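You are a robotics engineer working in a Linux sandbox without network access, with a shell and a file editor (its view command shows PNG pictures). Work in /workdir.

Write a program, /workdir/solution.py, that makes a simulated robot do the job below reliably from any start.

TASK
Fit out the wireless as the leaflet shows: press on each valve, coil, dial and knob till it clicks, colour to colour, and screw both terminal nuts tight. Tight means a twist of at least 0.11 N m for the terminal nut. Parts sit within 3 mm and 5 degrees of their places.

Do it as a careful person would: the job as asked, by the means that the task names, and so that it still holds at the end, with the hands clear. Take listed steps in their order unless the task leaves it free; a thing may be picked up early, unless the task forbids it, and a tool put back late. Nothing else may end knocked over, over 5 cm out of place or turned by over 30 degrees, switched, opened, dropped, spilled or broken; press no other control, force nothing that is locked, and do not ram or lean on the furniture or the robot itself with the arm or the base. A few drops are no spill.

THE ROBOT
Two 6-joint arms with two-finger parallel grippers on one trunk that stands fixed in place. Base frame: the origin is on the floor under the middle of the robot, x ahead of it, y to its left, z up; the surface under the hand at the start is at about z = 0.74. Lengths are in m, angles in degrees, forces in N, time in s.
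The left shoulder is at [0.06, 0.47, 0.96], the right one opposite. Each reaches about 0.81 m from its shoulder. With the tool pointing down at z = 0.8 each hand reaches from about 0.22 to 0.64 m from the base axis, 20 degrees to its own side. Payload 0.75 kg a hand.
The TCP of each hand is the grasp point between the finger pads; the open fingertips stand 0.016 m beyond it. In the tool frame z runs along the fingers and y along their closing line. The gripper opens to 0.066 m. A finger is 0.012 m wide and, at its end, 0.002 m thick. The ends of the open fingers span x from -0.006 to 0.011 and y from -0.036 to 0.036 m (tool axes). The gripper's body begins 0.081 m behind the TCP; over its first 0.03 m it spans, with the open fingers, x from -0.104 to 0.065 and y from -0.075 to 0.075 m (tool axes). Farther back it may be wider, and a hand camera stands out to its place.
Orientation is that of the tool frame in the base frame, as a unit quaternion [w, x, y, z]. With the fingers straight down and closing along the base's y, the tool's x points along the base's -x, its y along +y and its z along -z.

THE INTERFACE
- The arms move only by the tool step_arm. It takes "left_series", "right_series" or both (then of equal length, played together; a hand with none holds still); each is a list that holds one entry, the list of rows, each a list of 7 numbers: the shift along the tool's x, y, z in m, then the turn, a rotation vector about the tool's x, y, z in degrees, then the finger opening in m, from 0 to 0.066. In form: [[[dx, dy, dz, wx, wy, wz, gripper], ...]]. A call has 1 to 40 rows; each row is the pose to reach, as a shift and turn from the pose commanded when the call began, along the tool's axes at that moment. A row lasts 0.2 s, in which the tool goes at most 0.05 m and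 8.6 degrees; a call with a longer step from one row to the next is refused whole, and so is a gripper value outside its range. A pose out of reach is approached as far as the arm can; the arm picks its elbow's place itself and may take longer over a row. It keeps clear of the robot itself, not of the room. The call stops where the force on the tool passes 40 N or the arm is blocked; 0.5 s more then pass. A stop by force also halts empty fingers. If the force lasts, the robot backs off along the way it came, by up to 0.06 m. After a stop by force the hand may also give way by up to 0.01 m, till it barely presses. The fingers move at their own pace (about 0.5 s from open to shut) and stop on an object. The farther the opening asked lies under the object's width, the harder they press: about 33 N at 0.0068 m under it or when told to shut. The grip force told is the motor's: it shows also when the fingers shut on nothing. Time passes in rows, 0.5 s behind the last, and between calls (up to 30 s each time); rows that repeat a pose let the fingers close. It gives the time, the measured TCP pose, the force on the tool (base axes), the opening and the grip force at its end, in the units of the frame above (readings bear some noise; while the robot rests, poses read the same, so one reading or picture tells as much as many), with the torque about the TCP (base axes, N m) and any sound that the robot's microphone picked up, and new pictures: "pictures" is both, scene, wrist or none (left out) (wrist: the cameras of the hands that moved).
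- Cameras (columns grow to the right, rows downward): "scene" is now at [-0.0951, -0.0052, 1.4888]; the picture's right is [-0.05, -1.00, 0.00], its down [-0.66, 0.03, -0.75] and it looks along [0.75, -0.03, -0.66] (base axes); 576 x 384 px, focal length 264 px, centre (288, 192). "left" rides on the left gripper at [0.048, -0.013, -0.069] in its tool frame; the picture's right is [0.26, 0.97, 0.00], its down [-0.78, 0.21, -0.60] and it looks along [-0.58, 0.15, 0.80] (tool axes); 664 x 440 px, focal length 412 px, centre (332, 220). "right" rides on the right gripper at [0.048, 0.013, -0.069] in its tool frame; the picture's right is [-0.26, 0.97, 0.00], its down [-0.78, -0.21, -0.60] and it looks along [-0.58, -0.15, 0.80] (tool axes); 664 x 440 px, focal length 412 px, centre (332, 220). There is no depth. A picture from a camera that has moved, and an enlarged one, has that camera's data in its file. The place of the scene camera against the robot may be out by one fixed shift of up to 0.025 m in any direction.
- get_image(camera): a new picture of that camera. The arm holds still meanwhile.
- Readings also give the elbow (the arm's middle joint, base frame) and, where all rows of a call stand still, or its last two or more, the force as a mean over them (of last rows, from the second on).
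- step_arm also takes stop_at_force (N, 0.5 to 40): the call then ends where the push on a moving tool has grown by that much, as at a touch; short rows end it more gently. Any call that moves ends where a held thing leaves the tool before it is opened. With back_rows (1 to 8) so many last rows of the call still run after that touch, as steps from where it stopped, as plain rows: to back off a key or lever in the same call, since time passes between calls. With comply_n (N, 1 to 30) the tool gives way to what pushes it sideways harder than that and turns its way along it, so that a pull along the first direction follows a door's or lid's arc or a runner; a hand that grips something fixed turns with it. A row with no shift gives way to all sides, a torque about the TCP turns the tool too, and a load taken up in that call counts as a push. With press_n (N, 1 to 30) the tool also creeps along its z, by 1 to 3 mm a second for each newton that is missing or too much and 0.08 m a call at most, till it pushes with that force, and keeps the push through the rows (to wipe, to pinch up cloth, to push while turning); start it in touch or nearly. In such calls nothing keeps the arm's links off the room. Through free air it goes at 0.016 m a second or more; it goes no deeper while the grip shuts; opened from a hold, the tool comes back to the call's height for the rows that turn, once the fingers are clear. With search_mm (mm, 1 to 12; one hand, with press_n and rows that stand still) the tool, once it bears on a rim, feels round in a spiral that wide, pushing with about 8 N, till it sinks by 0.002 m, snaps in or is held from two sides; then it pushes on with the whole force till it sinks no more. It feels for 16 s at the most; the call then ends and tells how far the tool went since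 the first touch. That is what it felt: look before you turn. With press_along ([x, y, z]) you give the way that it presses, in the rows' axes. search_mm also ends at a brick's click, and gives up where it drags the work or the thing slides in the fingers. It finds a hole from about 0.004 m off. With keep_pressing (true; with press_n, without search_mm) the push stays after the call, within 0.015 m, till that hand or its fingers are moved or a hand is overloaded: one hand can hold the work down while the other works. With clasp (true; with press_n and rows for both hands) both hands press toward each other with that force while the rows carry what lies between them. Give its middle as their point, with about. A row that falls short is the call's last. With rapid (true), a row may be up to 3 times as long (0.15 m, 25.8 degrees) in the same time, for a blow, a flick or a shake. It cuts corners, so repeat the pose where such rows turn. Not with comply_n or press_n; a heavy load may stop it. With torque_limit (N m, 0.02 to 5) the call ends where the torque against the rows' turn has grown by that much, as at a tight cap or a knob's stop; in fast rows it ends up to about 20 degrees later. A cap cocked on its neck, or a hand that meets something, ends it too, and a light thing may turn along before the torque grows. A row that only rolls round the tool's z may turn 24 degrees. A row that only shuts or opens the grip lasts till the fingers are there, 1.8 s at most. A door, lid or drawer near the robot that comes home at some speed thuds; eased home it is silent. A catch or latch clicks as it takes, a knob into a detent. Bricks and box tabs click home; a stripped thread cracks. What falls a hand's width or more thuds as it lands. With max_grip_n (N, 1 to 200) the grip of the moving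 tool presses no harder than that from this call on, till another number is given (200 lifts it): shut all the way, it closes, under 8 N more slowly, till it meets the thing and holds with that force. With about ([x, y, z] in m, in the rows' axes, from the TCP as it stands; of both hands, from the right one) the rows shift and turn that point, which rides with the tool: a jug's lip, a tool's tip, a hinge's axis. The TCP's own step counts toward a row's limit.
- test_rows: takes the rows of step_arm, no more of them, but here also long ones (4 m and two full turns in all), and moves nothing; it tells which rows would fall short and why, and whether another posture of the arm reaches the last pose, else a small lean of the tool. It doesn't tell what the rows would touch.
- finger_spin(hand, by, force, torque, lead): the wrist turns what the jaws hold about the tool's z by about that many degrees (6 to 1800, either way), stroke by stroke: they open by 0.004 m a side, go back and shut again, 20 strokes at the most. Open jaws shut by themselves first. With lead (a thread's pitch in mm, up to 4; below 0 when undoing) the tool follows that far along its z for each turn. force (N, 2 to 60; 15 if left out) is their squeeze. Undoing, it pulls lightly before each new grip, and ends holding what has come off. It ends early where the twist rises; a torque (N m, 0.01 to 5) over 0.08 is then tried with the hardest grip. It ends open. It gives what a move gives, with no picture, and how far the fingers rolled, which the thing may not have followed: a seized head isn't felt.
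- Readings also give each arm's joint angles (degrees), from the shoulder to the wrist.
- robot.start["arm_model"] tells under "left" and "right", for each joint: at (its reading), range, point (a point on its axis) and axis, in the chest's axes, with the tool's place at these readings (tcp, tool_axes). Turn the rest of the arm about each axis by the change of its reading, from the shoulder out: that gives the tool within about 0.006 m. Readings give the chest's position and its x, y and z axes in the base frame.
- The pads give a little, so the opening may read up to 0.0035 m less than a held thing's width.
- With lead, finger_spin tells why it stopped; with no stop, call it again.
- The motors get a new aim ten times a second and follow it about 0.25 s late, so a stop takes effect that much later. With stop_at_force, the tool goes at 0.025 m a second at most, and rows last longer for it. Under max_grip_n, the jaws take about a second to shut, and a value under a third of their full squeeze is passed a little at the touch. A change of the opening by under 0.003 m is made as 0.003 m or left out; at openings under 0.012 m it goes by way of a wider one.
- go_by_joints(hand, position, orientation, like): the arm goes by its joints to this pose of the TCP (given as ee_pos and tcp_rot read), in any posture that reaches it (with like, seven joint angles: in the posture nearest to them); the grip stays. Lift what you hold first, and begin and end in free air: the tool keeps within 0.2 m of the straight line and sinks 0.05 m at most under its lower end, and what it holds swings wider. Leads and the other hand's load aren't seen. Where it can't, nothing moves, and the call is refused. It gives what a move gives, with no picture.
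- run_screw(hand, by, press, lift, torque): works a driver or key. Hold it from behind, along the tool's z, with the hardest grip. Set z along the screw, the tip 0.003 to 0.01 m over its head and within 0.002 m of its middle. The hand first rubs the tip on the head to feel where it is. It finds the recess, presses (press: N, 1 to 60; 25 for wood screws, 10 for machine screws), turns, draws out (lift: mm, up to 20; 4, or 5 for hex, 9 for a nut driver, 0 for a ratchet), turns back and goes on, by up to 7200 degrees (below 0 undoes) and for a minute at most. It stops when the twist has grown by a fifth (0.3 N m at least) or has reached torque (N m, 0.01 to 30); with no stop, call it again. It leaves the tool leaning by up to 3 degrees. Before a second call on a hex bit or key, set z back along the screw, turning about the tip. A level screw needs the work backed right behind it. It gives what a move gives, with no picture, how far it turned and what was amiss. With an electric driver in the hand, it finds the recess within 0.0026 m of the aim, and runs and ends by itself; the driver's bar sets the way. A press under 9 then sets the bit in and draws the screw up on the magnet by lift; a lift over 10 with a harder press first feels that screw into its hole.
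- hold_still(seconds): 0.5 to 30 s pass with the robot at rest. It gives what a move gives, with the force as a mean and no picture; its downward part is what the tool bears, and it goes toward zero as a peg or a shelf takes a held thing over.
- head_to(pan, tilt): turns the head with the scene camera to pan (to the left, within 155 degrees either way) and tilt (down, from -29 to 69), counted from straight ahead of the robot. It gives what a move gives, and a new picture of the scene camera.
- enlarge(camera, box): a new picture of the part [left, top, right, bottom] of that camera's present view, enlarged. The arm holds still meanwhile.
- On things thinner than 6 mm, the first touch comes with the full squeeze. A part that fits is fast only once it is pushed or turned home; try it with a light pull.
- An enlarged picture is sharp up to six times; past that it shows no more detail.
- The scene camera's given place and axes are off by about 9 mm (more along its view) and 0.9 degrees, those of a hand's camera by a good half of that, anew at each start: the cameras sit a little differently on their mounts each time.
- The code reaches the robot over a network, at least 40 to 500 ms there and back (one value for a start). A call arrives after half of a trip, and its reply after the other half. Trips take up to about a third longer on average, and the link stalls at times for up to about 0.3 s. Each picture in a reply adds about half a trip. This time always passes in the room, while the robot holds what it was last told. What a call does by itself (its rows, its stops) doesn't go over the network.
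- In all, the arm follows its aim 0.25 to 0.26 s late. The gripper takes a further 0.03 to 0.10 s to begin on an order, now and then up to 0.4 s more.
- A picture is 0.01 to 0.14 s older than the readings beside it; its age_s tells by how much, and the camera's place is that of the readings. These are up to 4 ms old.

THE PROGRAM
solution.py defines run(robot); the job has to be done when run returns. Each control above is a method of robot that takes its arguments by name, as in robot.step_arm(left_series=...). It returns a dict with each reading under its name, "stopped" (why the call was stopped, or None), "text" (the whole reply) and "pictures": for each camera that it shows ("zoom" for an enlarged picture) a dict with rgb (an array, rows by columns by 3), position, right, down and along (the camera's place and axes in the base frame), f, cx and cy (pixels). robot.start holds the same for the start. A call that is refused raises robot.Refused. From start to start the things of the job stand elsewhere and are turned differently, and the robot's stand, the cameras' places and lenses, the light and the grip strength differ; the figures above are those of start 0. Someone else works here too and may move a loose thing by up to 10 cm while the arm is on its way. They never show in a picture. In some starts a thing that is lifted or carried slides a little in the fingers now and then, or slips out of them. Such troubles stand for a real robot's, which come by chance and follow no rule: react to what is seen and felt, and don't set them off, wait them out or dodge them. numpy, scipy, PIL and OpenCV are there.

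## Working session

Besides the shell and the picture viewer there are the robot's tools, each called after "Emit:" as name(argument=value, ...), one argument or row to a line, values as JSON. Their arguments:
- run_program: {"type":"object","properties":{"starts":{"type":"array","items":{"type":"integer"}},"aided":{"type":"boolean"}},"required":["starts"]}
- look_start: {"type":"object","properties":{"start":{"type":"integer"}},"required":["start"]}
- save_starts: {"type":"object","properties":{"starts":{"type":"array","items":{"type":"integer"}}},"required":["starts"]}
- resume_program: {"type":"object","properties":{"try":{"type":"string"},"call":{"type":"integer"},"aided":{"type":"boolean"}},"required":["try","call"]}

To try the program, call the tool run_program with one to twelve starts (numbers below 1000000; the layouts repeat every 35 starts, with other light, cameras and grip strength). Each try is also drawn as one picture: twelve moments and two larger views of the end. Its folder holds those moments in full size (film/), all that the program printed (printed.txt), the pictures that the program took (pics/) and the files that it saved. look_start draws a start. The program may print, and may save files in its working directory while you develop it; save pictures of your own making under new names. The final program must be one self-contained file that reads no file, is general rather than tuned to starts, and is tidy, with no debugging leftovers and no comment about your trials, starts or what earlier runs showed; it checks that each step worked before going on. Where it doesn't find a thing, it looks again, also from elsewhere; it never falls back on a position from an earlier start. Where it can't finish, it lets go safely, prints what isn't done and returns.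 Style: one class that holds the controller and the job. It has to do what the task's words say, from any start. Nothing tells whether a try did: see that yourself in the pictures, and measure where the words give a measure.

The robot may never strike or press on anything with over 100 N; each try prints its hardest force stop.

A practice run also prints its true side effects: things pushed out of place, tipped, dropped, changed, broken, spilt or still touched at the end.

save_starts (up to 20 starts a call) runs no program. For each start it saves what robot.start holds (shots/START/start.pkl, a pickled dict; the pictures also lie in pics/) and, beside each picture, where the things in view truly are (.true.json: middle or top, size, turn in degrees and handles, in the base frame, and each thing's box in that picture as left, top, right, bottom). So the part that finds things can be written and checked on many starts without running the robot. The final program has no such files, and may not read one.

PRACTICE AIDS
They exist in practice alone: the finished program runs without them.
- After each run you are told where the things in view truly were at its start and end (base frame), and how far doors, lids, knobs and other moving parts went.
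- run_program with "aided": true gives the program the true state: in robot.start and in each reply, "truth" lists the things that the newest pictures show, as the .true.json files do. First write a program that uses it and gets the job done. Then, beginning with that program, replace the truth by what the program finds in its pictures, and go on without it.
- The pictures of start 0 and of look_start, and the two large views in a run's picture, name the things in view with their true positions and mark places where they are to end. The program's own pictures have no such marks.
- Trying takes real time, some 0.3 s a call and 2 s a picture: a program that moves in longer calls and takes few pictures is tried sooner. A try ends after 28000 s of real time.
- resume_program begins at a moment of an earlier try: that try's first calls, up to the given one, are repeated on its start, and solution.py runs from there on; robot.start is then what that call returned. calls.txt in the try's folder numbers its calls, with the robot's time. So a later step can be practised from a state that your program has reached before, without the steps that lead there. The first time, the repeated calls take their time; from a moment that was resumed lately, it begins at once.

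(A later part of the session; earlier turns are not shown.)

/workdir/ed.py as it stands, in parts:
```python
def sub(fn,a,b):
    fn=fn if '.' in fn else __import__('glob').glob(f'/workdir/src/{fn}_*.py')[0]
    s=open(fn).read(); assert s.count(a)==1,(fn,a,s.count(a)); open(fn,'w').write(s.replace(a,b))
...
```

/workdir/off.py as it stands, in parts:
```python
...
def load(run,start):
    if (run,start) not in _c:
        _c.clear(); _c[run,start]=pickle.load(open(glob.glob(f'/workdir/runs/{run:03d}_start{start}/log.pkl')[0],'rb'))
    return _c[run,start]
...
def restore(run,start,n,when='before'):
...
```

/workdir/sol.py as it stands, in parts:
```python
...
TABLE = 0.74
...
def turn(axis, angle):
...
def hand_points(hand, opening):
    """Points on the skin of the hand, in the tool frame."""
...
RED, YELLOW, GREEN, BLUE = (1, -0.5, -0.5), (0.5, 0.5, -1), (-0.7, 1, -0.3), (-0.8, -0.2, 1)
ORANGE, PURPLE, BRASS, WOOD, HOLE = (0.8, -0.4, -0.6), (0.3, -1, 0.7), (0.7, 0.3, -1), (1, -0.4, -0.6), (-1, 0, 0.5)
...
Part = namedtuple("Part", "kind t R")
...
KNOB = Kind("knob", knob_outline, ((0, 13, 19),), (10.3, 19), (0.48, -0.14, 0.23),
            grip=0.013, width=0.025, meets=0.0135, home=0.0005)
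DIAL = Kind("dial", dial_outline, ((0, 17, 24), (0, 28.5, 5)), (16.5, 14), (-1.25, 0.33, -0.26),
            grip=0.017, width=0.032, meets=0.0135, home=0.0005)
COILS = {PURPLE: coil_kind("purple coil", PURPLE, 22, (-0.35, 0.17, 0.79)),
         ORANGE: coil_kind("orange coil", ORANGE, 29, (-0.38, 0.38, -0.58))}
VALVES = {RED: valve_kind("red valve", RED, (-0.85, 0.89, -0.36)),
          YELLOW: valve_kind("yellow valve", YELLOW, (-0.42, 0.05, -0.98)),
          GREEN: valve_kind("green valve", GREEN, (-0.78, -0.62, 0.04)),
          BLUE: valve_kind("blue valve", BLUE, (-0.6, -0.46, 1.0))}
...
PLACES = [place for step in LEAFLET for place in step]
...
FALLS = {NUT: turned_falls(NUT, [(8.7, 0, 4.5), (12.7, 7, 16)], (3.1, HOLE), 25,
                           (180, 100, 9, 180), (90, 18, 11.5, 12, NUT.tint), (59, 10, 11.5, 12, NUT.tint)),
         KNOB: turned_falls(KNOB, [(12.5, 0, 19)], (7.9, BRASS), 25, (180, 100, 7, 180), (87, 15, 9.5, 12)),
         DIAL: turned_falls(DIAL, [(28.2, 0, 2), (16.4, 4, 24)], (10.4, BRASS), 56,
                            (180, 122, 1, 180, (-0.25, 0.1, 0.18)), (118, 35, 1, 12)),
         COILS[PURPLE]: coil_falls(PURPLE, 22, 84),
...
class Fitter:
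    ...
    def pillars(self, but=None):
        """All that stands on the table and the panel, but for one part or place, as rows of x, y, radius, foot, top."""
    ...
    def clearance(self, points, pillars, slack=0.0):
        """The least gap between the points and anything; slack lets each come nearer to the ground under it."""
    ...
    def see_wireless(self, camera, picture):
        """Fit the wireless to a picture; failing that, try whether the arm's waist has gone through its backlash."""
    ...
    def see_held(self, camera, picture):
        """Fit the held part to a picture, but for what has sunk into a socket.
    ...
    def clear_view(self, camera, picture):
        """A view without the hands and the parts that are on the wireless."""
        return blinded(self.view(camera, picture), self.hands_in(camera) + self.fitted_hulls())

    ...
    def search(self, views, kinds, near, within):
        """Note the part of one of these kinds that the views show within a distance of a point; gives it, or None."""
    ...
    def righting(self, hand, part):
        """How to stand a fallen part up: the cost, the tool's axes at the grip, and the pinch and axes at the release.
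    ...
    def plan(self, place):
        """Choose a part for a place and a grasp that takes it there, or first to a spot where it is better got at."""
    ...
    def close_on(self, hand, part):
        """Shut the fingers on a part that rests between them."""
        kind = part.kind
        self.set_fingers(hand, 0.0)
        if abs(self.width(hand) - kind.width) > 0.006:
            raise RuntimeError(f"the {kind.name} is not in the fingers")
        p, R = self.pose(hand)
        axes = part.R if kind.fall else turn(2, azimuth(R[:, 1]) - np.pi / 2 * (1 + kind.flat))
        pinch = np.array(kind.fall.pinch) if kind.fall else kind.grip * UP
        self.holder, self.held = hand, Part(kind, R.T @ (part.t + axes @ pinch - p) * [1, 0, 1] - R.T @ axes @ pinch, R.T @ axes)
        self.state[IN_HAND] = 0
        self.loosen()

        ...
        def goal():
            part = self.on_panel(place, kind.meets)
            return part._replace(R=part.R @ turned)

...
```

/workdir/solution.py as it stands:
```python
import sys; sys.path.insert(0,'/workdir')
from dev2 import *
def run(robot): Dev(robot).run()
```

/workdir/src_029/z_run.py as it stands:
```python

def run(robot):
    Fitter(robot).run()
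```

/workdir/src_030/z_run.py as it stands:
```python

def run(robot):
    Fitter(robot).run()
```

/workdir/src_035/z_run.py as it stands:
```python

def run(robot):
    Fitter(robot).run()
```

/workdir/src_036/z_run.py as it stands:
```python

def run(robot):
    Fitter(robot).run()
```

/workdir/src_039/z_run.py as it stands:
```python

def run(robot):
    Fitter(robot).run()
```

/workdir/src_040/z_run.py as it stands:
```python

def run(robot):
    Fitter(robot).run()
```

```bash
cd /workdir; python3 - <<'E'
from ed import *
sub('h','''        self.holder, self.held = hand, Part(kind, R.T @ (part.t + axes @ pinch - p) * [1, 0, 1] - R.T @ axes @ pinch, R.T @ axes)
''','''        centred = R.T @ (part.t + axes @ pinch - p) * [1, 0, 1]
        self.holder, self.held = hand, Part(kind, centred - R.T @ axes @ pinch, R.T @ axes)
''')
s=open('src/d_motion.py').read().rstrip('\n')+'\n\n'; open('src/d_motion.py','w').write(s)
E
./build.sh; python3 - <<'E'
import re
s=open('/workdir/sol.py').read()
L=s.split('\n')
for i,l in enumerate(L):
    if l.startswith(('def ','class ')) and not (L[i-1]=='' and L[i-2]==''): print('top',i+1,l)
    if l.startswith('    ') and L[i-1]=='' and L[i-2]=='': print('two',i+1,l)
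    if l!=l.rstrip(): print('trail',i+1)
    if re.match(r'    def ',l) and L[i-1]!='' and not L[i-1].strip().endswith('"""'): print('nob',i+1,l)
E
cat t7.py; cat off.py | head -50
```

```text
top 1831 def run(robot):
from off import *
import json,sys
def layout(n):
    r=R0(); r.start=pickle.load(open(f'shots/{n}/start.pkl','rb')); f=Fitter(r); T={}
    for g in glob.glob(f'shots/{n}/pics/*.true.json'):
        j=json.load(open(g)); j=j if isinstance(j,list) else j.get('things') or list(j.values())[0]
        for t in j: T[t['name'],tuple(t.get('centre') or t.get('middle'))]=t
    for (name,c),t in T.items():
        if 'wireless' in name: f.state[WIRELESS]=c[0],c[1],np.radians(t['yaw'])
        elif kind_of(t): f.loose.append(Part(kind_of(t),np.r_[c[:2],TABLE],turn(2,np.radians(t['yaw']))))
    return f
if __name__=='__main__':
  for n in map(int,sys.argv[1:]):
    f=layout(n); out=[]; t0=time.time()
    if f.missing(): out.append('MISSING %s'%[k.name for k in f.missing()])
    for place in f.in_order():
        s=place.kind.name[0]
        for leg in range(3):
            try: g=f.plan(place)
            except RuntimeError as e: s+='X'; f.loose=[p for p in f.loose if p.kind is not place.kind or place.kind in(KNOB,NUT,DIAL)]; break
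            nv=len(f.vantages(g.hand,g.part,g.heading)); s+='' if nv>2 else '[v%d]'%nv
            f.loose=[p for p in f.loose if p is not g.part]
            q1=np.degrees(seed(g.hand,*f.grip_pose(g.part,g.lean,g.heading))[1]); s+='%s%d/%d'%(g.hand[0].upper(),round(np.degrees(g.lean)),g.cost)+('(%d)'%q1 if q1>64 else '')
            if g.goal.t[2]>TABLE+.01: break
            f.loose.append(g.goal._replace(R=g.turned)); s+='>'
        f.fitted.append(place); out.append(s)
    print(n,' '.join(out),'%.0fs'%(time.time()-t0),flush=True)
import pickle,glob,cv2,time
from sol import *
import sol
from mont import mont
np.set_printoptions(precision=1,suppress=True,linewidth=200)
KINDS={p.kind.name:p.kind for p in PLACES}
KINDS|={k.name+'#%d'%i:f for k in FALLS for i,f in enumerate(FALLS[k])}
_c={}
def load(run,start):
    if (run,start) not in _c:
        _c.clear(); _c[run,start]=pickle.load(open(glob.glob(f'/workdir/runs/{run:03d}_start{start}/log.pkl')[0],'rb'))
    return _c[run,start]
def pic(e):
    (c,p),=list(e['cams'].items())[:1]
    return dict(p,rgb=cv2.imdecode(p['rgb'],1))
def cam(e): return e['args'].get('camera') or list(e['cams'])[0]
class R0: pass
def restore(run,start,n,when='before'):
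    L=load(run,start); r=R0()
    r.start=dict([e for e in L[:n] if 'left_ee_pos' in e][-1],pictures=pickle.load(open(f'/workdir/shots/{start%35}/start.pkl','rb'))['pictures'])
    f=Fitter(r); s=L[n-1][when]
    for k in ('state','doubt','mount','aim','astray','opening','last_seen','holder'): setattr(f,k,pickle.loads(pickle.dumps(s[k])))
    P=lambda p:Part(KINDS[p[0]],*p[1:])
    f.held=s['held'] and P(s['held']); f.loose=[P(p) for p in s['loose']]; f.fitted=[PLACES[i] for i in s['fitted']]
    if s.get('head'): f.head=View(None,*s['head'][:2],s['head'][-1],0,{})
    return f
def truth(run,start,n=10**6):
    T={}
    for e in load(run,start)[:n]:
        if e.get('truth'): T=e['truth']
    return T
def kind_of(t):
    for k in KINDS:
        if k in t['name']: return KINDS[k]
def draw(view,outline,t,R,s=1,crop=None,col=(0,255,255),im=None):
    if im is None: im=cv2.resize((255*(np.nan_to_num(view.rgb).clip(0,255)/255)**0.75).astype(np.uint8),None,fx=s,fy=s,interpolation=cv2.INTER_CUBIC)
    px=edges_in(view,outline,t,R)[1]
    for u in px: cv2.circle(im,tuple(int(a) for a in np.round(((u+.5)*s-.5)*8)),7,col,-1,cv2.LINE_AA,3)
    if crop:
        c=(project(view,t) if not len(px) else (px.min(0)+px.max(0))/2)*s; im=cv2.getRectSubPix(im,(crop,crop),(float(round(c[0])),float(round(c[1]))))
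    return im
```

```bash
cd /workdir; printf '\n\ndef run(robot):\n    Fitter(robot).run()\n' > src/z_run.py; ./build.sh; cat src_040/[a-z]_*.py > /tmp/oldsol.py; cat > eq.py <<'E'
import sys,importlib.util,subprocess
if len(sys.argv)>1:
    if sys.argv[1]=='old':
        sp=importlib.util.spec_from_file_location('sol','/tmp/oldsol.py'); m=importlib.util.module_from_spec(sp); sys.modules['sol']=m; sp.loader.exec_module(m)
    from off import *
    np.set_printoptions(precision=3)
    L=load(40,122)
    for n in (60,300,520):
        f=restore(40,122,n); f.holder=None
        for pl in [p for p in PLACES if p not in f.fitted][::4]:
            try: g=f.plan(pl); print(n,pl.kind.name,'%.4f'%g.cost,g.hand,'%.4f %.4f'%(g.lean,g.heading),g.goal.t)
            except RuntimeError as e: print(e)
    f=restore(40,122,300)
    for kind in (KNOB,COILS[ORANGE],VALVES[RED],DIAL):
        for k in FALLS[kind]:
            c,R,e=f.righting('left',Part(k,np.array([.4,.3,TABLE]),turn(2,.7))); print(k.name,'%.4f'%c,None if R is None else (R[0],e[0],e[1][0]))
    k=0
    for e in L[:540]:
        if e['cams'] and 'look' in e['by']:
            k+=1
            if k%5: continue
            f=restore(40,122,e['n']); a=f.see_wireless(cam(e),pic(e)); b=f.see_held(cam(e),pic(e)); print(e['n'],a and a.shift*1000,b and b.shift*1000)
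    V=[]
    for e in L[545:578]:
        if e['cams'] and 'survey' in e['by']: f=restore(40,122,e['n']); V.append(f.clear_view(cam(e),pic(e)))
    f.loose=[]; p=f.search(V[:4],[VALVES[RED]]+FALLS[VALVES[RED]],np.array([.55,-.39,TABLE]),0.2); print(p.kind.name,p.t)
    print(f.pillars().sum(), f.clearance(hand_points('left',.03)+[.5,0,.9],f.pillars()))
E
python3 eq.py old > o1.txt 2>&1 & python3 eq.py new > o2.txt 2>&1; wait; wc -l o1.txt; diff o1.txt o2.txt && echo same; tail -3 o2.txt
```

```text
31 o1.txt
5c5
< 300 knob 7.5195 right 0.7854 -1.1221 [0.551 0.024 0.796]
---
> 300 knob 7.5195 right 0.7854 1.6704 [0.551 0.024 0.796]
521 [-0.073  0.114 -0.106  1.159 -1.534  0.899] None
red valve [ 0.566 -0.395  0.739]
43.38050989191318 -0.10410729464054541
```

```bash
cd /workdir; cp sol.py solution.py; cp -r src src_041
```

```text
(no output)
```

Emit:
run_program(
  starts=[124,125,126,127,128,129,130,131,132,133,134,135],
)

```text
start 124: the program ran to its end; ended at 1126 s after 724 calls; force stops 0; side effects: none; picture: runs/041_start124/film.png
truly, at the start (base frame, m): valve wireless middle [0.57, -0.036, 0.776], turned -74.0 degrees; red valve middle [0.569, -0.346, 0.784], turned -117.0 degrees; yellow valve middle [0.657, -0.306, 0.784], turned -96.0 degrees; green valve middle [0.574, -0.28, 0.784], turned -89.0 degrees; blue valve middle [0.765, -0.339, 0.784], turned -103.0 degrees; orange coil middle [0.661, 0.242, 0.777], turned -72.0 degrees; purple coil middle [0.725, 0.33, 0.77], turned -95.0 degrees; large brown dial middle [0.559, 0.223, 0.752], turned -68.0 degrees; large brown dial middle [0.598, 0.341, 0.752], turned -92.0 degrees; small cream knob middle [0.433, -0.299, 0.749], turned -73.0 degrees; small cream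 knob middle [0.489, -0.278, 0.749], turned -76.0 degrees; small cream knob middle [0.629, -0.432, 0.749], turned -101.0 degrees; small cream knob middle [0.468, 0.214, 0.749], turned -84.0 degrees; terminal nut middle [0.369, 0.177, 0.748], turned -123.0 degrees; terminal nut middle [0.459, 0.334, 0.748], turned -76.0 degrees
truly, at the end (base frame, m): valve wireless middle [0.569, -0.037, 0.776], turned -74.0 degrees; red valve middle [0.62, 0.014, 0.84], turned -95.0 degrees; yellow valve middle [0.635, -0.042, 0.84], turned -116.0 degrees; green valve middle [0.651, -0.098, 0.84], turned -57.0 degrees; blue valve middle [0.667, -0.154, 0.84], turned -68.0 degrees; orange coil middle [0.589, 0.122, 0.833], turned -74.0 degrees; purple coil middle [0.603, 0.072, 0.826], turned -76.0 degrees; large brown dial middle [0.511, -0.007, 0.809], turned -87.0 degrees; large brown dial middle [0.488, 0.073, 0.809], turned -119.0 degrees; small cream knob middle [0.601, -0.112, 0.806], turned -75.0 degrees; small cream knob middle [0.585, -0.056, 0.806], turned -75.0 degrees; small cream knob middle [0.617, -0.168, 0.806], turned -96.0 degrees; small cream knob middle [0.57, 0.0, 0.806], turned -85.0 degrees; terminal nut middle [0.549, -0.183, 0.808], turned -158.0 degrees; terminal nut middle [0.528, -0.111, 0.808], turned -15.0 degrees
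The wireless is fitted out.

start 125: the program ran to its end; ended at 1423 s after 873 calls; force stops 0; side effects: valve yellow is still touched; picture: runs/041_start125/film.png
truly, at the start (base frame, m): valve wireless middle [0.575, -0.033, 0.776], turned -94.0 degrees; red valve middle [0.574, -0.361, 0.784], turned -81.0 degrees; yellow valve middle [0.654, -0.271, 0.784], turned -93.0 degrees; green valve middle [0.573, -0.285, 0.784], turned -108.0 degrees; blue valve middle [0.701, -0.397, 0.784], turned -109.0 degrees; orange coil middle [0.635, 0.243, 0.777], turned -70.0 degrees; purple coil middle [0.74, 0.277, 0.77], turned -104.0 degrees; large brown dial middle [0.525, 0.211, 0.752], turned -99.0 degrees; large brown dial middle [0.586, 0.329, 0.752], turned -68.0 degrees; small cream knob middle [0.424, -0.3, 0.749], turned -94.0 degrees; small cream knob middle [0.5, -0.315, 0.749], turned -66.0 degrees; small cream knob middle [0.424, -0.392, 0.749], turned -76.0 degrees; small cream knob middle [0.38, 0.128, 0.749], turned -58.0 degrees; terminal nut middle [0.4, 0.251, 0.748], turned -118.0 degrees; terminal nut middle [0.47, 0.332, 0.748], turned -118.0 degrees
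truly, at the end (base frame, m): valve wireless middle [0.574, -0.034, 0.776], turned -94.0 degrees; red valve middle [0.638, -0.004, 0.84], turned -53.0 degrees; yellow valve middle [0.727, -0.262, 0.908], turned -92.0 degrees; green valve middle [0.573, -0.285, 0.784], turned -108.0 degrees; blue valve middle [0.701, -0.397, 0.784], turned -109.0 degrees; orange coil middle [0.647, 0.108, 0.833], turned -95.0 degrees; purple coil middle [0.643, 0.057, 0.826], turned -96.0 degrees; large brown dial middle [0.536, 0.097, 0.809], turned -108.0 degrees; large brown dial middle [0.529, 0.014, 0.809], turned -97.0 degrees; small cream knob middle [0.582, -0.058, 0.806], turned -71.0 degrees; small cream knob middle [0.577, -0.116, 0.806], turned -40.0 degrees; small cream knob middle [0.573, -0.174, 0.806], turned -57.0 degrees; small cream knob middle [0.586, 0.0, 0.806], turned -43.0 degrees; terminal nut middle [0.509, -0.09, 0.808], turned 179.0 degrees; terminal nut middle [0.503, -0.164, 0.808], turned 173.0 degrees; leaflet middle [0.837, -0.089, 0.873], turned -88.0 degrees
Mishap: the terminal nut is no longer where it was.
Mishap: the orange coil is no longer where it was.
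Mishap: the right hand does not get where it is to go.
Mishap: the right hand does not get where it is to go.
Mishap: the right hand does not get where it is to go.
Mishap: row 2 steps farther than a row can; nothing moved.
Mishap: the right hand does not get where it is to go.
Mishap: row 2 steps farther than a row can; nothing moved.
Mishap: row 2 steps farther than a row can; nothing moved.
Mishap: row 2 steps farther than a row can; nothing moved.
Mishap: row 2 steps farther than a row can; nothing moved.
Mishap: row 2 steps farther than a row can; nothing moved.
Mishap: row 2 steps farther than a row can; nothing moved.
Mishap: row 2 steps farther than a row can; nothing moved.
Mishap: the right hand does not get where it is to go.
Mishap: the right hand does not get where it is to go.
Mishap: row 2 steps farther than a row can; nothing moved.
Mishap: the right hand does not get where it is to go.
Mishap: row 2 steps farther than a row can; nothing moved.
Mishap: row 2 steps farther than a row can; nothing moved.
Mishap: the right hand does not get where it is to go.
Mishap: row 2 steps farther than a row can; nothing moved.
Mishap: row 2 steps farther than a row can; nothing moved.
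Mishap: row 2 steps farther than a row can; nothing moved.
Mishap: row 2 steps farther than a row can; nothing moved.
Mishap: row 2 steps farther than a row can; nothing moved.
Mishap: row 2 steps farther than a row can; nothing moved.
Mishap: row 2 steps farther than a row can; nothing moved.
Mishap: row 2 steps farther than a row can; nothing moved.
Mishap: row 2 steps farther than a row can; nothing moved.
Mishap: row 2 steps farther than a row can; nothing moved.
Mishap: the right hand does not get where it is to go.
Mishap: the right hand does not get where it is to go.
Mishap: row 2 steps farther than a row can; nothing moved.
Mishap: row 2 steps farther than a row can; nothing moved.
Mishap: row 2 steps farther than a row can; nothing moved.
Mishap: row 2 steps farther than a row can; nothing moved.
Mishap: the right hand does not get where it is to go.
Mishap: the right hand does not get where it is to go.
Mishap: row 2 steps farther than a row can; nothing moved.
Mishap: row 2 steps farther than a row can; nothing moved.
Mishap: row 2 steps farther than a row can; nothing moved.
Not done: yellow valve not fitted; green valve not fitted; blue valve not fitted.

start 126: the program ran to its end; ended at 1162 s after 737 calls; force stops 2, the hardest at 40 N; side effects: none; picture: runs/041_start126/film.png
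truly, at the start (base frame, m): valve wireless middle [0.574, -0.044, 0.776], turned -79.0 degrees; red valve middle [0.564, -0.364, 0.784], turned -98.0 degrees; yellow valve middle [0.665, -0.312, 0.784], turned -58.0 degrees; green valve middle [0.602, -0.304, 0.784], turned -84.0 degrees; blue valve middle [0.676, -0.389, 0.784], turned -110.0 degrees; orange coil middle [0.654, 0.238, 0.777], turned -77.0 degrees; purple coil middle [0.666, 0.3, 0.77], turned -68.0 degrees; large brown dial middle [0.558, 0.23, 0.752], turned -88.0 degrees; large brown dial middle [0.591, 0.373, 0.752], turned -120.0 degrees; small cream knob middle [0.402, -0.156, 0.749], turned -63.0 degrees; small cream knob middle [0.456, -0.283, 0.749], turned -89.0 degrees; small cream knob middle [0.551, -0.449, 0.749], turned -61.0 degrees; small cream knob middle [0.353, 0.196, 0.749], turned -98.0 degrees; terminal nut middle [0.425, 0.286, 0.748], turned -125.0 degrees; terminal nut middle [0.407, 0.34, 0.748], turned -126.0 degrees
truly, at the end (base frame, m): valve wireless middle [0.573, -0.045, 0.776], turned -79.0 degrees; red valve middle [0.627, 0.001, 0.84], turned -70.0 degrees; yellow valve middle [0.638, -0.056, 0.84], turned -6.0 degrees; green valve middle [0.649, -0.113, 0.84], turned -61.0 degrees; blue valve middle [0.66, -0.17, 0.84], turned -70.0 degrees; orange coil middle [0.606, 0.112, 0.833], turned -78.0 degrees; purple coil middle [0.616, 0.061, 0.826], turned -81.0 degrees; large brown dial middle [0.517, -0.01, 0.809], turned -109.0 degrees; large brown dial middle [0.502, 0.072, 0.809], turned -152.0 degrees; small cream knob middle [0.587, -0.066, 0.806], turned -79.0 degrees; small cream knob middle [0.598, -0.123, 0.806], turned -92.0 degrees; small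 cream knob middle [0.609, -0.18, 0.806], turned -36.0 degrees; small cream knob middle [0.576, -0.009, 0.806], turned -98.0 degrees; terminal nut middle [0.54, -0.189, 0.808], turned 179.0 degrees; terminal nut middle [0.526, -0.115, 0.808], turned 161.0 degrees
The wireless is fitted out.

start 127: the program ran to its end; ended at 1006 s after 670 calls; force stops 0; side effects: none; picture: runs/041_start127/film.png
truly, at the start (base frame, m): valve wireless middle [0.555, -0.057, 0.776], turned -86.0 degrees; red valve middle [0.574, -0.36, 0.784], turned -85.0 degrees; yellow valve middle [0.744, -0.209, 0.784], turned -113.0 degrees; green valve middle [0.546, -0.286, 0.784], turned -96.0 degrees; blue valve middle [0.759, -0.327, 0.784], turned -120.0 degrees; orange coil middle [0.626, 0.21, 0.777], turned -107.0 degrees; purple coil middle [0.66, 0.361, 0.77], turned -104.0 degrees; large brown dial middle [0.525, 0.238, 0.752], turned -86.0 degrees; large brown dial middle [0.526, 0.338, 0.752], turned -62.0 degrees; small cream knob middle [0.389, -0.207, 0.749], turned -120.0 degrees; small cream knob middle [0.425, -0.311, 0.749], turned -90.0 degrees; small cream knob middle [0.496, -0.341, 0.749], turned -57.0 degrees; small cream knob middle [0.438, 0.165, 0.749], turned -90.0 degrees; terminal nut middle [0.382, 0.282, 0.748], turned -94.0 degrees; terminal nut middle [0.355, 0.226, 0.748], turned -100.0 degrees
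truly, at the end (base frame, m): valve wireless middle [0.554, -0.057, 0.776], turned -86.0 degrees; red valve middle [0.614, -0.018, 0.84], turned -67.0 degrees; yellow valve middle [0.618, -0.076, 0.84], turned -114.0 degrees; green valve middle [0.621, -0.134, 0.84], turned -76.0 degrees; blue valve middle [0.625, -0.192, 0.84], turned -102.0 degrees; orange coil middle [0.607, 0.095, 0.833], turned -86.0 degrees; purple coil middle [0.61, 0.043, 0.826], turned -88.0 degrees; large brown dial middle [0.498, 0.068, 0.809], turned -103.0 degrees; large brown dial middle [0.503, -0.015, 0.809], turned -94.0 degrees; small cream knob middle [0.569, -0.137, 0.806], turned -125.0 degrees; small cream knob middle [0.566, -0.079, 0.806], turned -96.0 degrees; small cream knob middle [0.573, -0.195, 0.806], turned -43.0 degrees; small cream knob middle [0.562, -0.021, 0.806], turned -95.0 degrees; terminal nut middle [0.498, -0.12, 0.808], turned -89.0 degrees; terminal nut middle [0.503, -0.195, 0.808], turned -138.0 degrees
The wireless is fitted out.

start 128: the program ran to its end; ended at 1060 s after 703 calls; force stops 0; side effects: none; picture: runs/041_start128/film.png
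truly, at the start (base frame, m): valve wireless middle [0.529, -0.043, 0.776], turned -81.0 degrees; red valve middle [0.586, -0.347, 0.784], turned -82.0 degrees; yellow valve middle [0.628, -0.28, 0.784], turned -75.0 degrees; green valve middle [0.567, -0.284, 0.784], turned -79.0 degrees; blue valve middle [0.657, -0.4, 0.784], turned -83.0 degrees; orange coil middle [0.637, 0.25, 0.777], turned -81.0 degrees; purple coil middle [0.728, 0.327, 0.77], turned -95.0 degrees; large brown dial middle [0.531, 0.217, 0.752], turned -121.0 degrees; large brown dial middle [0.525, 0.365, 0.752], turned -94.0 degrees; small cream knob middle [0.399, -0.267, 0.749], turned -91.0 degrees; small cream knob middle [0.472, -0.307, 0.749], turned -74.0 degrees; small cream knob middle [0.353, -0.343, 0.749], turned -122.0 degrees; small cream knob middle [0.341, 0.12, 0.749], turned -109.0 degrees; terminal nut middle [0.397, 0.301, 0.748], turned -65.0 degrees; terminal nut middle [0.482, 0.291, 0.748], turned -104.0 degrees
truly, at the end (base frame, m): valve wireless middle [0.528, -0.044, 0.776], turned -81.0 degrees; red valve middle [0.584, 0.0, 0.84], turned -72.0 degrees; yellow valve middle [0.593, -0.057, 0.84], turned -25.0 degrees; green valve middle [0.602, -0.115, 0.84], turned -58.0 degrees; blue valve middle [0.61, -0.172, 0.84], turned -42.0 degrees; orange coil middle [0.567, 0.112, 0.833], turned -81.0 degrees; purple coil middle [0.575, 0.06, 0.826], turned -81.0 degrees; large brown dial middle [0.474, -0.007, 0.809], turned -141.0 degrees; large brown dial middle [0.461, 0.075, 0.809], turned -124.0 degrees; small cream knob middle [0.541, -0.065, 0.806], turned -103.0 degrees; small cream knob middle [0.55, -0.123, 0.806], turned -69.0 degrees; small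 cream knob middle [0.559, -0.18, 0.806], turned -115.0 degrees; small cream knob middle [0.533, -0.008, 0.806], turned -149.0 degrees; terminal nut middle [0.489, -0.187, 0.808], turned -133.0 degrees; terminal nut middle [0.478, -0.113, 0.808], turned -125.0 degrees
The wireless is fitted out.

start 129: the program ran to its end; ended at 1574 s after 1011 calls; force stops 1, the hardest at 40 N; side effects: none; picture: runs/041_start129/film.png
truly, at the start (base frame, m): valve wireless middle [0.593, -0.018, 0.776], turned -102.0 degrees; red valve middle [0.543, -0.379, 0.784], turned -68.0 degrees; yellow valve middle [0.641, -0.302, 0.784], turned -76.0 degrees; green valve middle [0.542, -0.303, 0.784], turned -100.0 degrees; blue valve middle [0.746, -0.347, 0.784], turned -103.0 degrees; orange coil middle [0.629, 0.24, 0.777], turned -103.0 degrees; purple coil middle [0.701, 0.331, 0.77], turned -103.0 degrees; large brown dial middle [0.526, 0.25, 0.752], turned -93.0 degrees; large brown dial middle [0.559, 0.353, 0.752], turned -70.0 degrees; small cream knob middle [0.386, -0.248, 0.749], turned -119.0 degrees; small cream knob middle [0.424, -0.309, 0.749], turned -84.0 degrees; small cream knob middle [0.435, -0.393, 0.749], turned -121.0 degrees; small cream knob middle [0.356, 0.161, 0.749], turned -105.0 degrees; terminal nut middle [0.415, 0.29, 0.748], turned -105.0 degrees; terminal nut middle [0.395, 0.355, 0.748], turned -75.0 degrees
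truly, at the end (base frame, m): valve wireless middle [0.594, -0.016, 0.776], turned -103.0 degrees; red valve middle [0.663, 0.005, 0.84], turned -38.0 degrees; yellow valve middle [0.65, -0.052, 0.84], turned -107.0 degrees; green valve middle [0.637, -0.108, 0.84], turned -84.0 degrees; blue valve middle [0.624, -0.165, 0.84], turned -84.0 degrees; orange coil middle [0.687, 0.115, 0.833], turned -102.0 degrees; purple coil middle [0.733, 0.313, 0.761], turned -138.0 degrees; large brown dial middle [0.576, 0.12, 0.809], turned -101.0 degrees; large brown dial middle [0.558, 0.039, 0.809], turned -101.0 degrees; small cream knob middle [0.599, -0.04, 0.806], turned -125.0 degrees; small cream knob middle [0.574, -0.154, 0.806], turned -76.0 degrees; small cream knob middle [0.586, -0.097, 0.806], turned -98.0 degrees; small cream knob middle [0.612, 0.016, 0.806], turned -89.0 degrees; terminal nut middle [0.523, -0.061, 0.814], turned -103.0 degrees; terminal nut middle [0.506, -0.134, 0.808], turned -129.0 degrees
Mishap: the purple coil has slipped out.
Mishap: the fallen purple coil cannot be got at.
Mishap: the fallen purple coil cannot be got at.
Mishap: the fallen purple coil cannot be got at.
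Mishap: the fallen purple coil cannot be got at.
Mishap: the fallen purple coil cannot be got at.
Mishap: the fallen purple coil cannot be got at.
Mishap: the fallen purple coil cannot be got at.
Mishap: the fallen purple coil cannot be got at.
Mishap: the fallen purple coil cannot be got at.
Not done: purple coil not fitted.

start 130: the program ran to its end; ended at 1180 s after 834 calls; force stops 0; side effects: none; picture: runs/041_start130/film.png
truly, at the start (base frame, m): valve wireless middle [0.594, -0.015, 0.776], turned -101.0 degrees; red valve middle [0.57, -0.393, 0.784], turned -101.0 degrees; yellow valve middle [0.655, -0.265, 0.784], turned -94.0 degrees; green valve middle [0.579, -0.279, 0.784], turned -89.0 degrees; blue valve middle [0.672, -0.364, 0.784], turned -107.0 degrees; orange coil middle [0.625, 0.217, 0.777], turned -98.0 degrees; purple coil middle [0.683, 0.27, 0.77], turned -55.0 degrees; large brown dial middle [0.525, 0.228, 0.752], turned -93.0 degrees; large brown dial middle [0.556, 0.304, 0.752], turned -80.0 degrees; small cream knob middle [0.378, -0.185, 0.749], turned -95.0 degrees; small cream knob middle [0.499, -0.302, 0.749], turned -82.0 degrees; small cream knob middle [0.449, -0.335, 0.749], turned -82.0 degrees; small cream knob middle [0.337, 0.146, 0.749], turned -91.0 degrees; terminal nut middle [0.369, 0.286, 0.748], turned -65.0 degrees; terminal nut middle [0.456, 0.355, 0.748], turned -55.0 degrees
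truly, at the end (base frame, m): valve wireless middle [0.589, -0.019, 0.776], turned -100.0 degrees; red valve middle [0.656, 0.004, 0.84], turned -71.0 degrees; yellow valve middle [0.646, -0.053, 0.84], turned -57.0 degrees; green valve middle [0.635, -0.11, 0.84], turned -77.0 degrees; blue valve middle [0.625, -0.167, 0.84], turned -88.0 degrees; orange coil middle [0.677, 0.115, 0.833], turned -101.0 degrees; purple coil middle [0.667, 0.064, 0.826], turned -99.0 degrees; large brown dial middle [0.55, 0.034, 0.809], turned -107.0 degrees; large brown dial middle [0.565, 0.115, 0.809], turned -98.0 degrees; small cream knob middle [0.595, -0.044, 0.806], turned -99.0 degrees; small cream knob middle [0.584, -0.101, 0.806], turned -8.0 degrees; small cream knob middle [0.573, -0.158, 0.806], turned -75.0 degrees; small cream knob middle [0.605, 0.013, 0.806], turned -62.0 degrees; terminal nut middle [0.505, -0.141, 0.808], turned -107.0 degrees; terminal nut middle [0.519, -0.067, 0.808], turned -103.0 degrees
Mishap: the knob is no longer where it was.
Mishap: the orange coil is no longer where it was.
The wireless is fitted out.

start 131: the program ran to its end; ended at 1024 s after 718 calls; force stops 0; side effects: none; picture: runs/041_start131/film.png
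truly, at the start (base frame, m): valve wireless middle [0.574, -0.034, 0.776], turned -102.0 degrees; red valve middle [0.557, -0.408, 0.784], turned -93.0 degrees; yellow valve middle [0.728, -0.276, 0.784], turned -73.0 degrees; green valve middle [0.55, -0.311, 0.784], turned -91.0 degrees; blue valve middle [0.744, -0.389, 0.784], turned -99.0 degrees; orange coil middle [0.638, 0.246, 0.777], turned -104.0 degrees; purple coil middle [0.742, 0.311, 0.77], turned -97.0 degrees; large brown dial middle [0.528, 0.248, 0.752], turned -78.0 degrees; large brown dial middle [0.594, 0.33, 0.752], turned -91.0 degrees; small cream knob middle [0.493, -0.279, 0.749], turned -53.0 degrees; small cream knob middle [0.433, -0.295, 0.749], turned -84.0 degrees; small cream knob middle [0.494, -0.367, 0.749], turned -121.0 degrees; small cream knob middle [0.368, 0.144, 0.749], turned -102.0 degrees; terminal nut middle [0.395, 0.305, 0.748], turned -106.0 degrees; terminal nut middle [0.384, 0.237, 0.748], turned -127.0 degrees
truly, at the end (base frame, m): valve wireless middle [0.571, -0.037, 0.776], turned -102.0 degrees; red valve middle [0.639, -0.015, 0.84], turned -61.0 degrees; yellow valve middle [0.627, -0.072, 0.84], turned -53.0 degrees; green valve middle [0.615, -0.129, 0.84], turned -78.0 degrees; blue valve middle [0.603, -0.185, 0.84], turned -78.0 degrees; orange coil middle [0.663, 0.095, 0.833], turned -103.0 degrees; purple coil middle [0.652, 0.044, 0.826], turned -102.0 degrees; large brown dial middle [0.551, 0.099, 0.809], turned -90.0 degrees; large brown dial middle [0.534, 0.018, 0.809], turned -120.0 degrees; small cream knob middle [0.564, -0.118, 0.806], turned -41.0 degrees; small cream knob middle [0.576, -0.061, 0.806], turned -74.0 degrees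; small cream knob middle [0.552, -0.175, 0.806], turned -113.0 degrees; small cream knob middle [0.589, -0.004, 0.806], turned -89.0 degrees; terminal nut middle [0.484, -0.156, 0.808], turned -154.0 degrees; terminal nut middle [0.5, -0.083, 0.808], turned -176.0 degrees
Mishap: the wireless is not where it was.
The wireless is fitted out.

start 132: the program ran to its end; ended at 1211 s after 734 calls; force stops 1, the hardest at 40 N; side effects: none; picture: runs/041_start132/film.png
truly, at the start (base frame, m): valve wireless middle [0.555, -0.043, 0.776], turned -85.0 degrees; red valve middle [0.548, -0.397, 0.784], turned -64.0 degrees; yellow valve middle [0.633, -0.314, 0.784], turned -116.0 degrees; green valve middle [0.551, -0.295, 0.784], turned -125.0 degrees; blue valve middle [0.614, -0.383, 0.784], turned -103.0 degrees; orange coil middle [0.651, 0.197, 0.777], turned -105.0 degrees; purple coil middle [0.734, 0.299, 0.77], turned -121.0 degrees; large brown dial middle [0.569, 0.233, 0.752], turned -78.0 degrees; large brown dial middle [0.526, 0.342, 0.752], turned -85.0 degrees; small cream knob middle [0.387, -0.272, 0.749], turned -57.0 degrees; small cream knob middle [0.444, -0.313, 0.749], turned -112.0 degrees; small cream knob middle [0.46, -0.378, 0.749], turned -84.0 degrees; small cream knob middle [0.423, 0.19, 0.749], turned -102.0 degrees; terminal nut middle [0.388, 0.275, 0.748], turned -116.0 degrees; terminal nut middle [0.347, 0.209, 0.748], turned -108.0 degrees
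truly, at the end (base frame, m): valve wireless middle [0.555, -0.044, 0.776], turned -85.0 degrees; red valve middle [0.614, -0.004, 0.84], turned -32.0 degrees; yellow valve middle [0.618, -0.062, 0.84], turned -33.0 degrees; green valve middle [0.623, -0.12, 0.84], turned -102.0 degrees; blue valve middle [0.628, -0.178, 0.84], turned -62.0 degrees; orange coil middle [0.604, 0.108, 0.833], turned -85.0 degrees; purple coil middle [0.609, 0.057, 0.826], turned -86.0 degrees; large brown dial middle [0.503, -0.003, 0.809], turned -101.0 degrees; large brown dial middle [0.496, 0.079, 0.809], turned -111.0 degrees; small cream knob middle [0.576, -0.182, 0.806], turned -59.0 degrees; small cream knob middle [0.571, -0.124, 0.806], turned -100.0 degrees; small cream knob middle [0.567, -0.066, 0.806], turned -78.0 degrees; small cream knob middle [0.562, -0.008, 0.806], turned -109.0 degrees; terminal nut middle [0.5, -0.109, 0.808], turned -31.0 degrees; terminal nut middle [0.506, -0.184, 0.808], turned -156.0 degrees
The wireless is fitted out.

start 133: the program ran to its end; ended at 1410 s after 805 calls; force stops 1, the hardest at 40 N; side effects: none; picture: runs/041_start133/film.png
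truly, at the start (base frame, m): valve wireless middle [0.576, -0.005, 0.776], turned -95.0 degrees; red valve middle [0.546, -0.344, 0.784], turned -73.0 degrees; yellow valve middle [0.651, -0.257, 0.784], turned -83.0 degrees; green valve middle [0.582, -0.259, 0.784], turned -99.0 degrees; blue valve middle [0.754, -0.324, 0.784], turned -63.0 degrees; orange coil middle [0.675, 0.227, 0.777], turned -56.0 degrees; purple coil middle [0.704, 0.297, 0.77], turned -130.0 degrees; large brown dial middle [0.549, 0.247, 0.752], turned -101.0 degrees; large brown dial middle [0.55, 0.367, 0.752], turned -52.0 degrees; small cream knob middle [0.462, -0.289, 0.749], turned -89.0 degrees; small cream knob middle [0.381, -0.223, 0.749], turned -69.0 degrees; small cream knob middle [0.419, -0.422, 0.749], turned -109.0 degrees; small cream knob middle [0.468, 0.251, 0.749], turned -92.0 degrees; terminal nut middle [0.378, 0.173, 0.748], turned -89.0 degrees; terminal nut middle [0.391, 0.231, 0.748], turned -103.0 degrees
truly, at the end (base frame, m): valve wireless middle [0.575, -0.006, 0.776], turned -95.0 degrees; red valve middle [0.64, 0.023, 0.84], turned -48.0 degrees; yellow valve middle [0.634, -0.035, 0.84], turned -55.0 degrees; green valve middle [0.629, -0.092, 0.84], turned -89.0 degrees; blue valve middle [0.624, -0.15, 0.84], turned -45.0 degrees; orange coil middle [0.65, 0.136, 0.833], turned -96.0 degrees; purple coil middle [0.645, 0.084, 0.826], turned -96.0 degrees; large brown dial middle [0.538, 0.126, 0.809], turned -112.0 degrees; large brown dial middle [0.531, 0.043, 0.809], turned -82.0 degrees; small cream knob middle [0.578, -0.088, 0.806], turned -66.0 degrees; small cream knob middle [0.583, -0.03, 0.806], turned -58.0 degrees; small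 cream knob middle [0.572, -0.145, 0.806], turned -84.0 degrees; small cream knob middle [0.588, 0.028, 0.806], turned -104.0 degrees; terminal nut middle [0.503, -0.135, 0.808], turned -124.0 degrees; terminal nut middle [0.51, -0.061, 0.808], turned -117.0 degrees
Mishap: the terminal nut is no longer where it was.
The wireless is fitted out.

start 134: the program ran to its end; ended at 1929 s after 1063 calls; force stops 1, the hardest at 40 N; side effects: none; picture: runs/041_start134/film.png
truly, at the start (base frame, m): valve wireless middle [0.548, -0.01, 0.776], turned -100.0 degrees; red valve middle [0.588, -0.418, 0.784], turned -63.0 degrees; yellow valve middle [0.634, -0.296, 0.784], turned -97.0 degrees; green valve middle [0.571, -0.294, 0.784], turned -104.0 degrees; blue valve middle [0.764, -0.378, 0.784], turned -102.0 degrees; orange coil middle [0.687, 0.234, 0.777], turned -120.0 degrees; purple coil middle [0.705, 0.299, 0.77], turned -61.0 degrees; large brown dial middle [0.528, 0.252, 0.752], turned -92.0 degrees; large brown dial middle [0.54, 0.329, 0.752], turned -84.0 degrees; small cream knob middle [0.507, -0.251, 0.749], turned -62.0 degrees; small cream knob middle [0.485, -0.334, 0.749], turned -101.0 degrees; small cream knob middle [0.461, -0.394, 0.749], turned -72.0 degrees; small cream knob middle [0.362, 0.11, 0.749], turned -108.0 degrees; terminal nut middle [0.38, 0.206, 0.748], turned -100.0 degrees; terminal nut middle [0.469, 0.322, 0.748], turned -120.0 degrees
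truly, at the end (base frame, m): valve wireless middle [0.547, -0.011, 0.776], turned -100.0 degrees; red valve middle [0.614, 0.013, 0.84], turned -29.0 degrees; yellow valve middle [0.604, -0.044, 0.84], turned -59.0 degrees; green valve middle [0.594, -0.101, 0.84], turned -90.0 degrees; blue valve middle [0.584, -0.158, 0.84], turned -79.0 degrees; orange coil middle [0.71, 0.113, 0.75], turned -126.0 degrees; purple coil middle [0.625, 0.073, 0.826], turned -100.0 degrees; large brown dial middle [0.522, 0.124, 0.809], turned -105.0 degrees; large brown dial middle [0.508, 0.042, 0.809], turned -111.0 degrees; small cream knob middle [0.543, -0.092, 0.806], turned -50.0 degrees; small cream knob middle [0.533, -0.149, 0.806], turned -94.0 degrees; small cream knob middle [0.553, -0.035, 0.806], turned -38.0 degrees; small cream knob middle [0.563, 0.022, 0.806], turned -100.0 degrees; terminal nut middle [0.478, -0.059, 0.808], turned -148.0 degrees; terminal nut middle [0.465, -0.133, 0.808], turned -135.0 degrees
Mishap: the terminal nut is no longer where it was.
Mishap: the left hand does not get where it is to go.
Mishap: the orange coil has slipped out.
Mishap: the fallen orange coil cannot be got at.
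Mishap: no orange coil is to be seen.
Mishap: the fallen orange coil cannot be got at.
Mishap: the fallen orange coil cannot be got at.
Mishap: the fallen orange coil cannot be got at.
Mishap: the fallen orange coil cannot be got at.
Mishap: the fallen orange coil cannot be got at.
Mishap: the fallen orange coil cannot be got at.
Mishap: the fallen orange coil cannot be got at.
Not done: orange coil not fitted.

start 135: the program ran to its end; ended at 994 s after 684 calls; force stops 0; side effects: none; picture: runs/041_start135/film.png
truly, at the start (base frame, m): valve wireless middle [0.557, -0.026, 0.776], turned -101.0 degrees; red valve middle [0.558, -0.348, 0.784], turned -109.0 degrees; yellow valve middle [0.667, -0.268, 0.784], turned -90.0 degrees; green valve middle [0.545, -0.271, 0.784], turned -108.0 degrees; blue valve middle [0.739, -0.317, 0.784], turned -121.0 degrees; orange coil middle [0.674, 0.255, 0.777], turned -76.0 degrees; purple coil middle [0.718, 0.31, 0.77], turned -102.0 degrees; large brown dial middle [0.597, 0.249, 0.752], turned -97.0 degrees; large brown dial middle [0.515, 0.343, 0.752], turned -98.0 degrees; small cream knob middle [0.379, -0.248, 0.749], turned -102.0 degrees; small cream knob middle [0.613, -0.292, 0.749], turned -82.0 degrees; small cream knob middle [0.445, -0.422, 0.749], turned -102.0 degrees; small cream knob middle [0.468, 0.249, 0.749], turned -81.0 degrees; terminal nut middle [0.367, 0.154, 0.748], turned -114.0 degrees; terminal nut middle [0.448, 0.383, 0.748], turned -115.0 degrees
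truly, at the end (base frame, m): valve wireless middle [0.556, -0.027, 0.776], turned -100.0 degrees; red valve middle [0.623, -0.004, 0.84], turned -84.0 degrees; yellow valve middle [0.613, -0.061, 0.84], turned -93.0 degrees; green valve middle [0.603, -0.118, 0.84], turned -98.0 degrees; blue valve middle [0.592, -0.175, 0.84], turned -106.0 degrees; orange coil middle [0.644, 0.107, 0.833], turned -100.0 degrees; purple coil middle [0.634, 0.056, 0.826], turned -103.0 degrees; large brown dial middle [0.517, 0.026, 0.809], turned -117.0 degrees; large brown dial middle [0.532, 0.107, 0.809], turned -119.0 degrees; small cream knob middle [0.551, -0.109, 0.806], turned -100.0 degrees; small cream knob middle [0.541, -0.166, 0.806], turned -117.0 degrees; small cream knob middle [0.562, -0.052, 0.806], turned -69.0 degrees; small cream knob middle [0.572, 0.005, 0.806], turned -95.0 degrees; terminal nut middle [0.473, -0.149, 0.808], turned -138.0 degrees; terminal nut middle [0.486, -0.076, 0.808], turned -147.0 degrees
The wireless is fitted out.
```

```bash
cd /workdir; ls runs/041_start125; head -c 1500 runs/041_start125/calls.txt; echo; wc runs/041_start125/calls.txt; sed -n 700,790p runs/041_start125/calls.txt | cut -c1-200
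```

```text
calls.txt
film
film.png
pics
printed.txt
solution.py
1 2.5 s step_arm
2 4.8 s step_arm
3 6.4 s step_arm
4 8.6 s step_arm
5 10.3 s head_to
6 10.8 s enlarge
7 14.8 s step_arm
8 15.2 s get_image
9 17.9 s step_arm
10 18.2 s get_image
11 21.9 s step_arm
12 22.2 s get_image
13 25.4 s step_arm
14 25.7 s get_image
15 29.6 s step_arm
16 31.2 s step_arm
17 33.0 s step_arm
18 33.5 s enlarge
19 36.6 s step_arm
20 36.9 s get_image
21 39.6 s step_arm
22 40.0 s get_image
23 43.3 s step_arm
24 43.6 s get_image
25 46.7 s step_arm
26 47.1 s get_image
27 50.6 s step_arm
28 50.9 s enlarge
29 52.0 s enlarge
30 53.1 s enlarge
31 57.1 s step_arm
32 57.4 s get_image
33 60.5 s step_arm
34 61.9 s step_arm
35 62.2 s get_image
36 66.2 s step_arm
37 68.9 s step_arm
38 69.2 s enlarge
39 70.3 s enlarge
40 71.4 s enlarge
41 74.4 s step_arm
42 74.7 s get_image
43 77.3 s step_arm
44 77.7 s get_image
45 81.7 s step_arm
46 82.0 s get_image
47 85.2 s step_arm
48 89.6 s step_arm
49 89.9 s get_image
50 93.5 s step_arm
51 95.1 s step_arm
52 95.5 s get_image
53 97.3 s step_arm
54 97.6 s get_image
55 99.3 s step_arm
56 100.9 s step_arm
57 102.5 s step_arm
58 102.9 s get_image
59 107.0 s step_arm
60 110.1 s step_arm
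61 110.4 s get_image
62 111.0 s enlarge
63 113.0 s step_arm
64 114.7 s step_arm
65 115.0 s get_image
66 115.6 s enlarge
67 117.5 s step_arm
68 119.2 s step_arm
69 120.8 s step_arm
70 122.5 s step_arm
71 122.8 s get_image
72 123.4 s enlarge
73 125.2 s step_arm
74 127.6 s step_arm
75 130.7 s step_arm
76 135.6 s step_arm
77 136.8 s step_arm
78 140.5 s step_arm

  845  3380 17900 runs/041_start125/calls.txt
700 1240.5 s enlarge
701 1241.1 s enlarge
702 1244.8 s step_arm
703 1248.7 s step_arm
704 1249.7 s step_arm
705 1250.8 s step_arm
706 1254.8 s step_arm
707 1255.8 s step_arm
708 1257.7 s step_arm
709 1261.5 s step_arm
710 1263.6 s step_arm
711 1265.3 s step_arm
712 1266.6 s step_arm
713 1267.9 s step_arm
714 1272.4 s step_arm
715 1273.5 s step_arm
716 1274.7 s step_arm
717 1275.8 s step_arm
718 1277.1 s step_arm
719 1278.2 s step_arm
720 1279.2 s step_arm
721 1280.3 s step_arm
722 1281.7 s step_arm
723 1282.7 s step_arm
724 1283.8 s step_arm
725 1284.9 s step_arm
726 1286.0 s step_arm
727 1287.0 s step_arm
728 1288.0 s step_arm
729 1289.5 s step_arm
730 1290.5 s step_arm
731 1291.5 s step_arm
732 1292.9 s step_arm
733 1294.0 s step_arm
734 1295.0 s step_arm
735 1296.5 s step_arm
736 1297.5 s step_arm
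737 1298.6 s step_arm
738 1300.0 s step_arm
739 1301.0 s step_arm
740 1302.1 s step_arm
741 1303.5 s step_arm
742 1304.6 s step_arm
743 1305.6 s step_arm
744 1307.2 s step_arm
745 1308.2 s step_arm
746 1309.3 s step_arm
747 1310.7 s step_arm
748 1311.7 s step_arm
749 1312.8 s step_arm
750 1313.8 s step_arm
751 1316.1 s step_arm
752 1317.1 s step_arm
753 1318.2 s step_arm
754 1319.2 s step_arm
755 1320.2 s step_arm
756 1321.4 s step_arm
757 1322.4 s step_arm
758 1323.5 s step_arm
759 1324.9 s step_arm
760 1325.9 s step_arm
761 1326.9 s step_arm
762 1328.2 s step_arm
763 1329.2 s step_arm
764 1330.3 s step_arm
765 1331.3 s step_arm
766 1332.8 s step_arm
767 1333.8 s step_arm
768 1334.9 s step_arm
769 1336.2 s step_arm
770 1337.3 s step_arm
771 1338.3 s step_arm
772 1339.4 s step_arm
773 1340.4 s step_arm
774 1341.6 s step_arm
775 1342.7 s step_arm
776 1343.7 s step_arm
777 1344.8 s step_arm
778 1346.2 s step_arm
779 1347.2 s step_arm
780 1348.3 s step_arm
781 1349.7 s step_arm
782 1350.7 s step_arm
783 1351.7 s step_arm
784 1353.1 s step_arm
785 1354.2 s step_arm
786 1355.2 s step_arm
787 1356.6 s step_arm
788 1357.6 s step_arm
789 1358.7 s step_arm
790 1360.1 s step_arm
```

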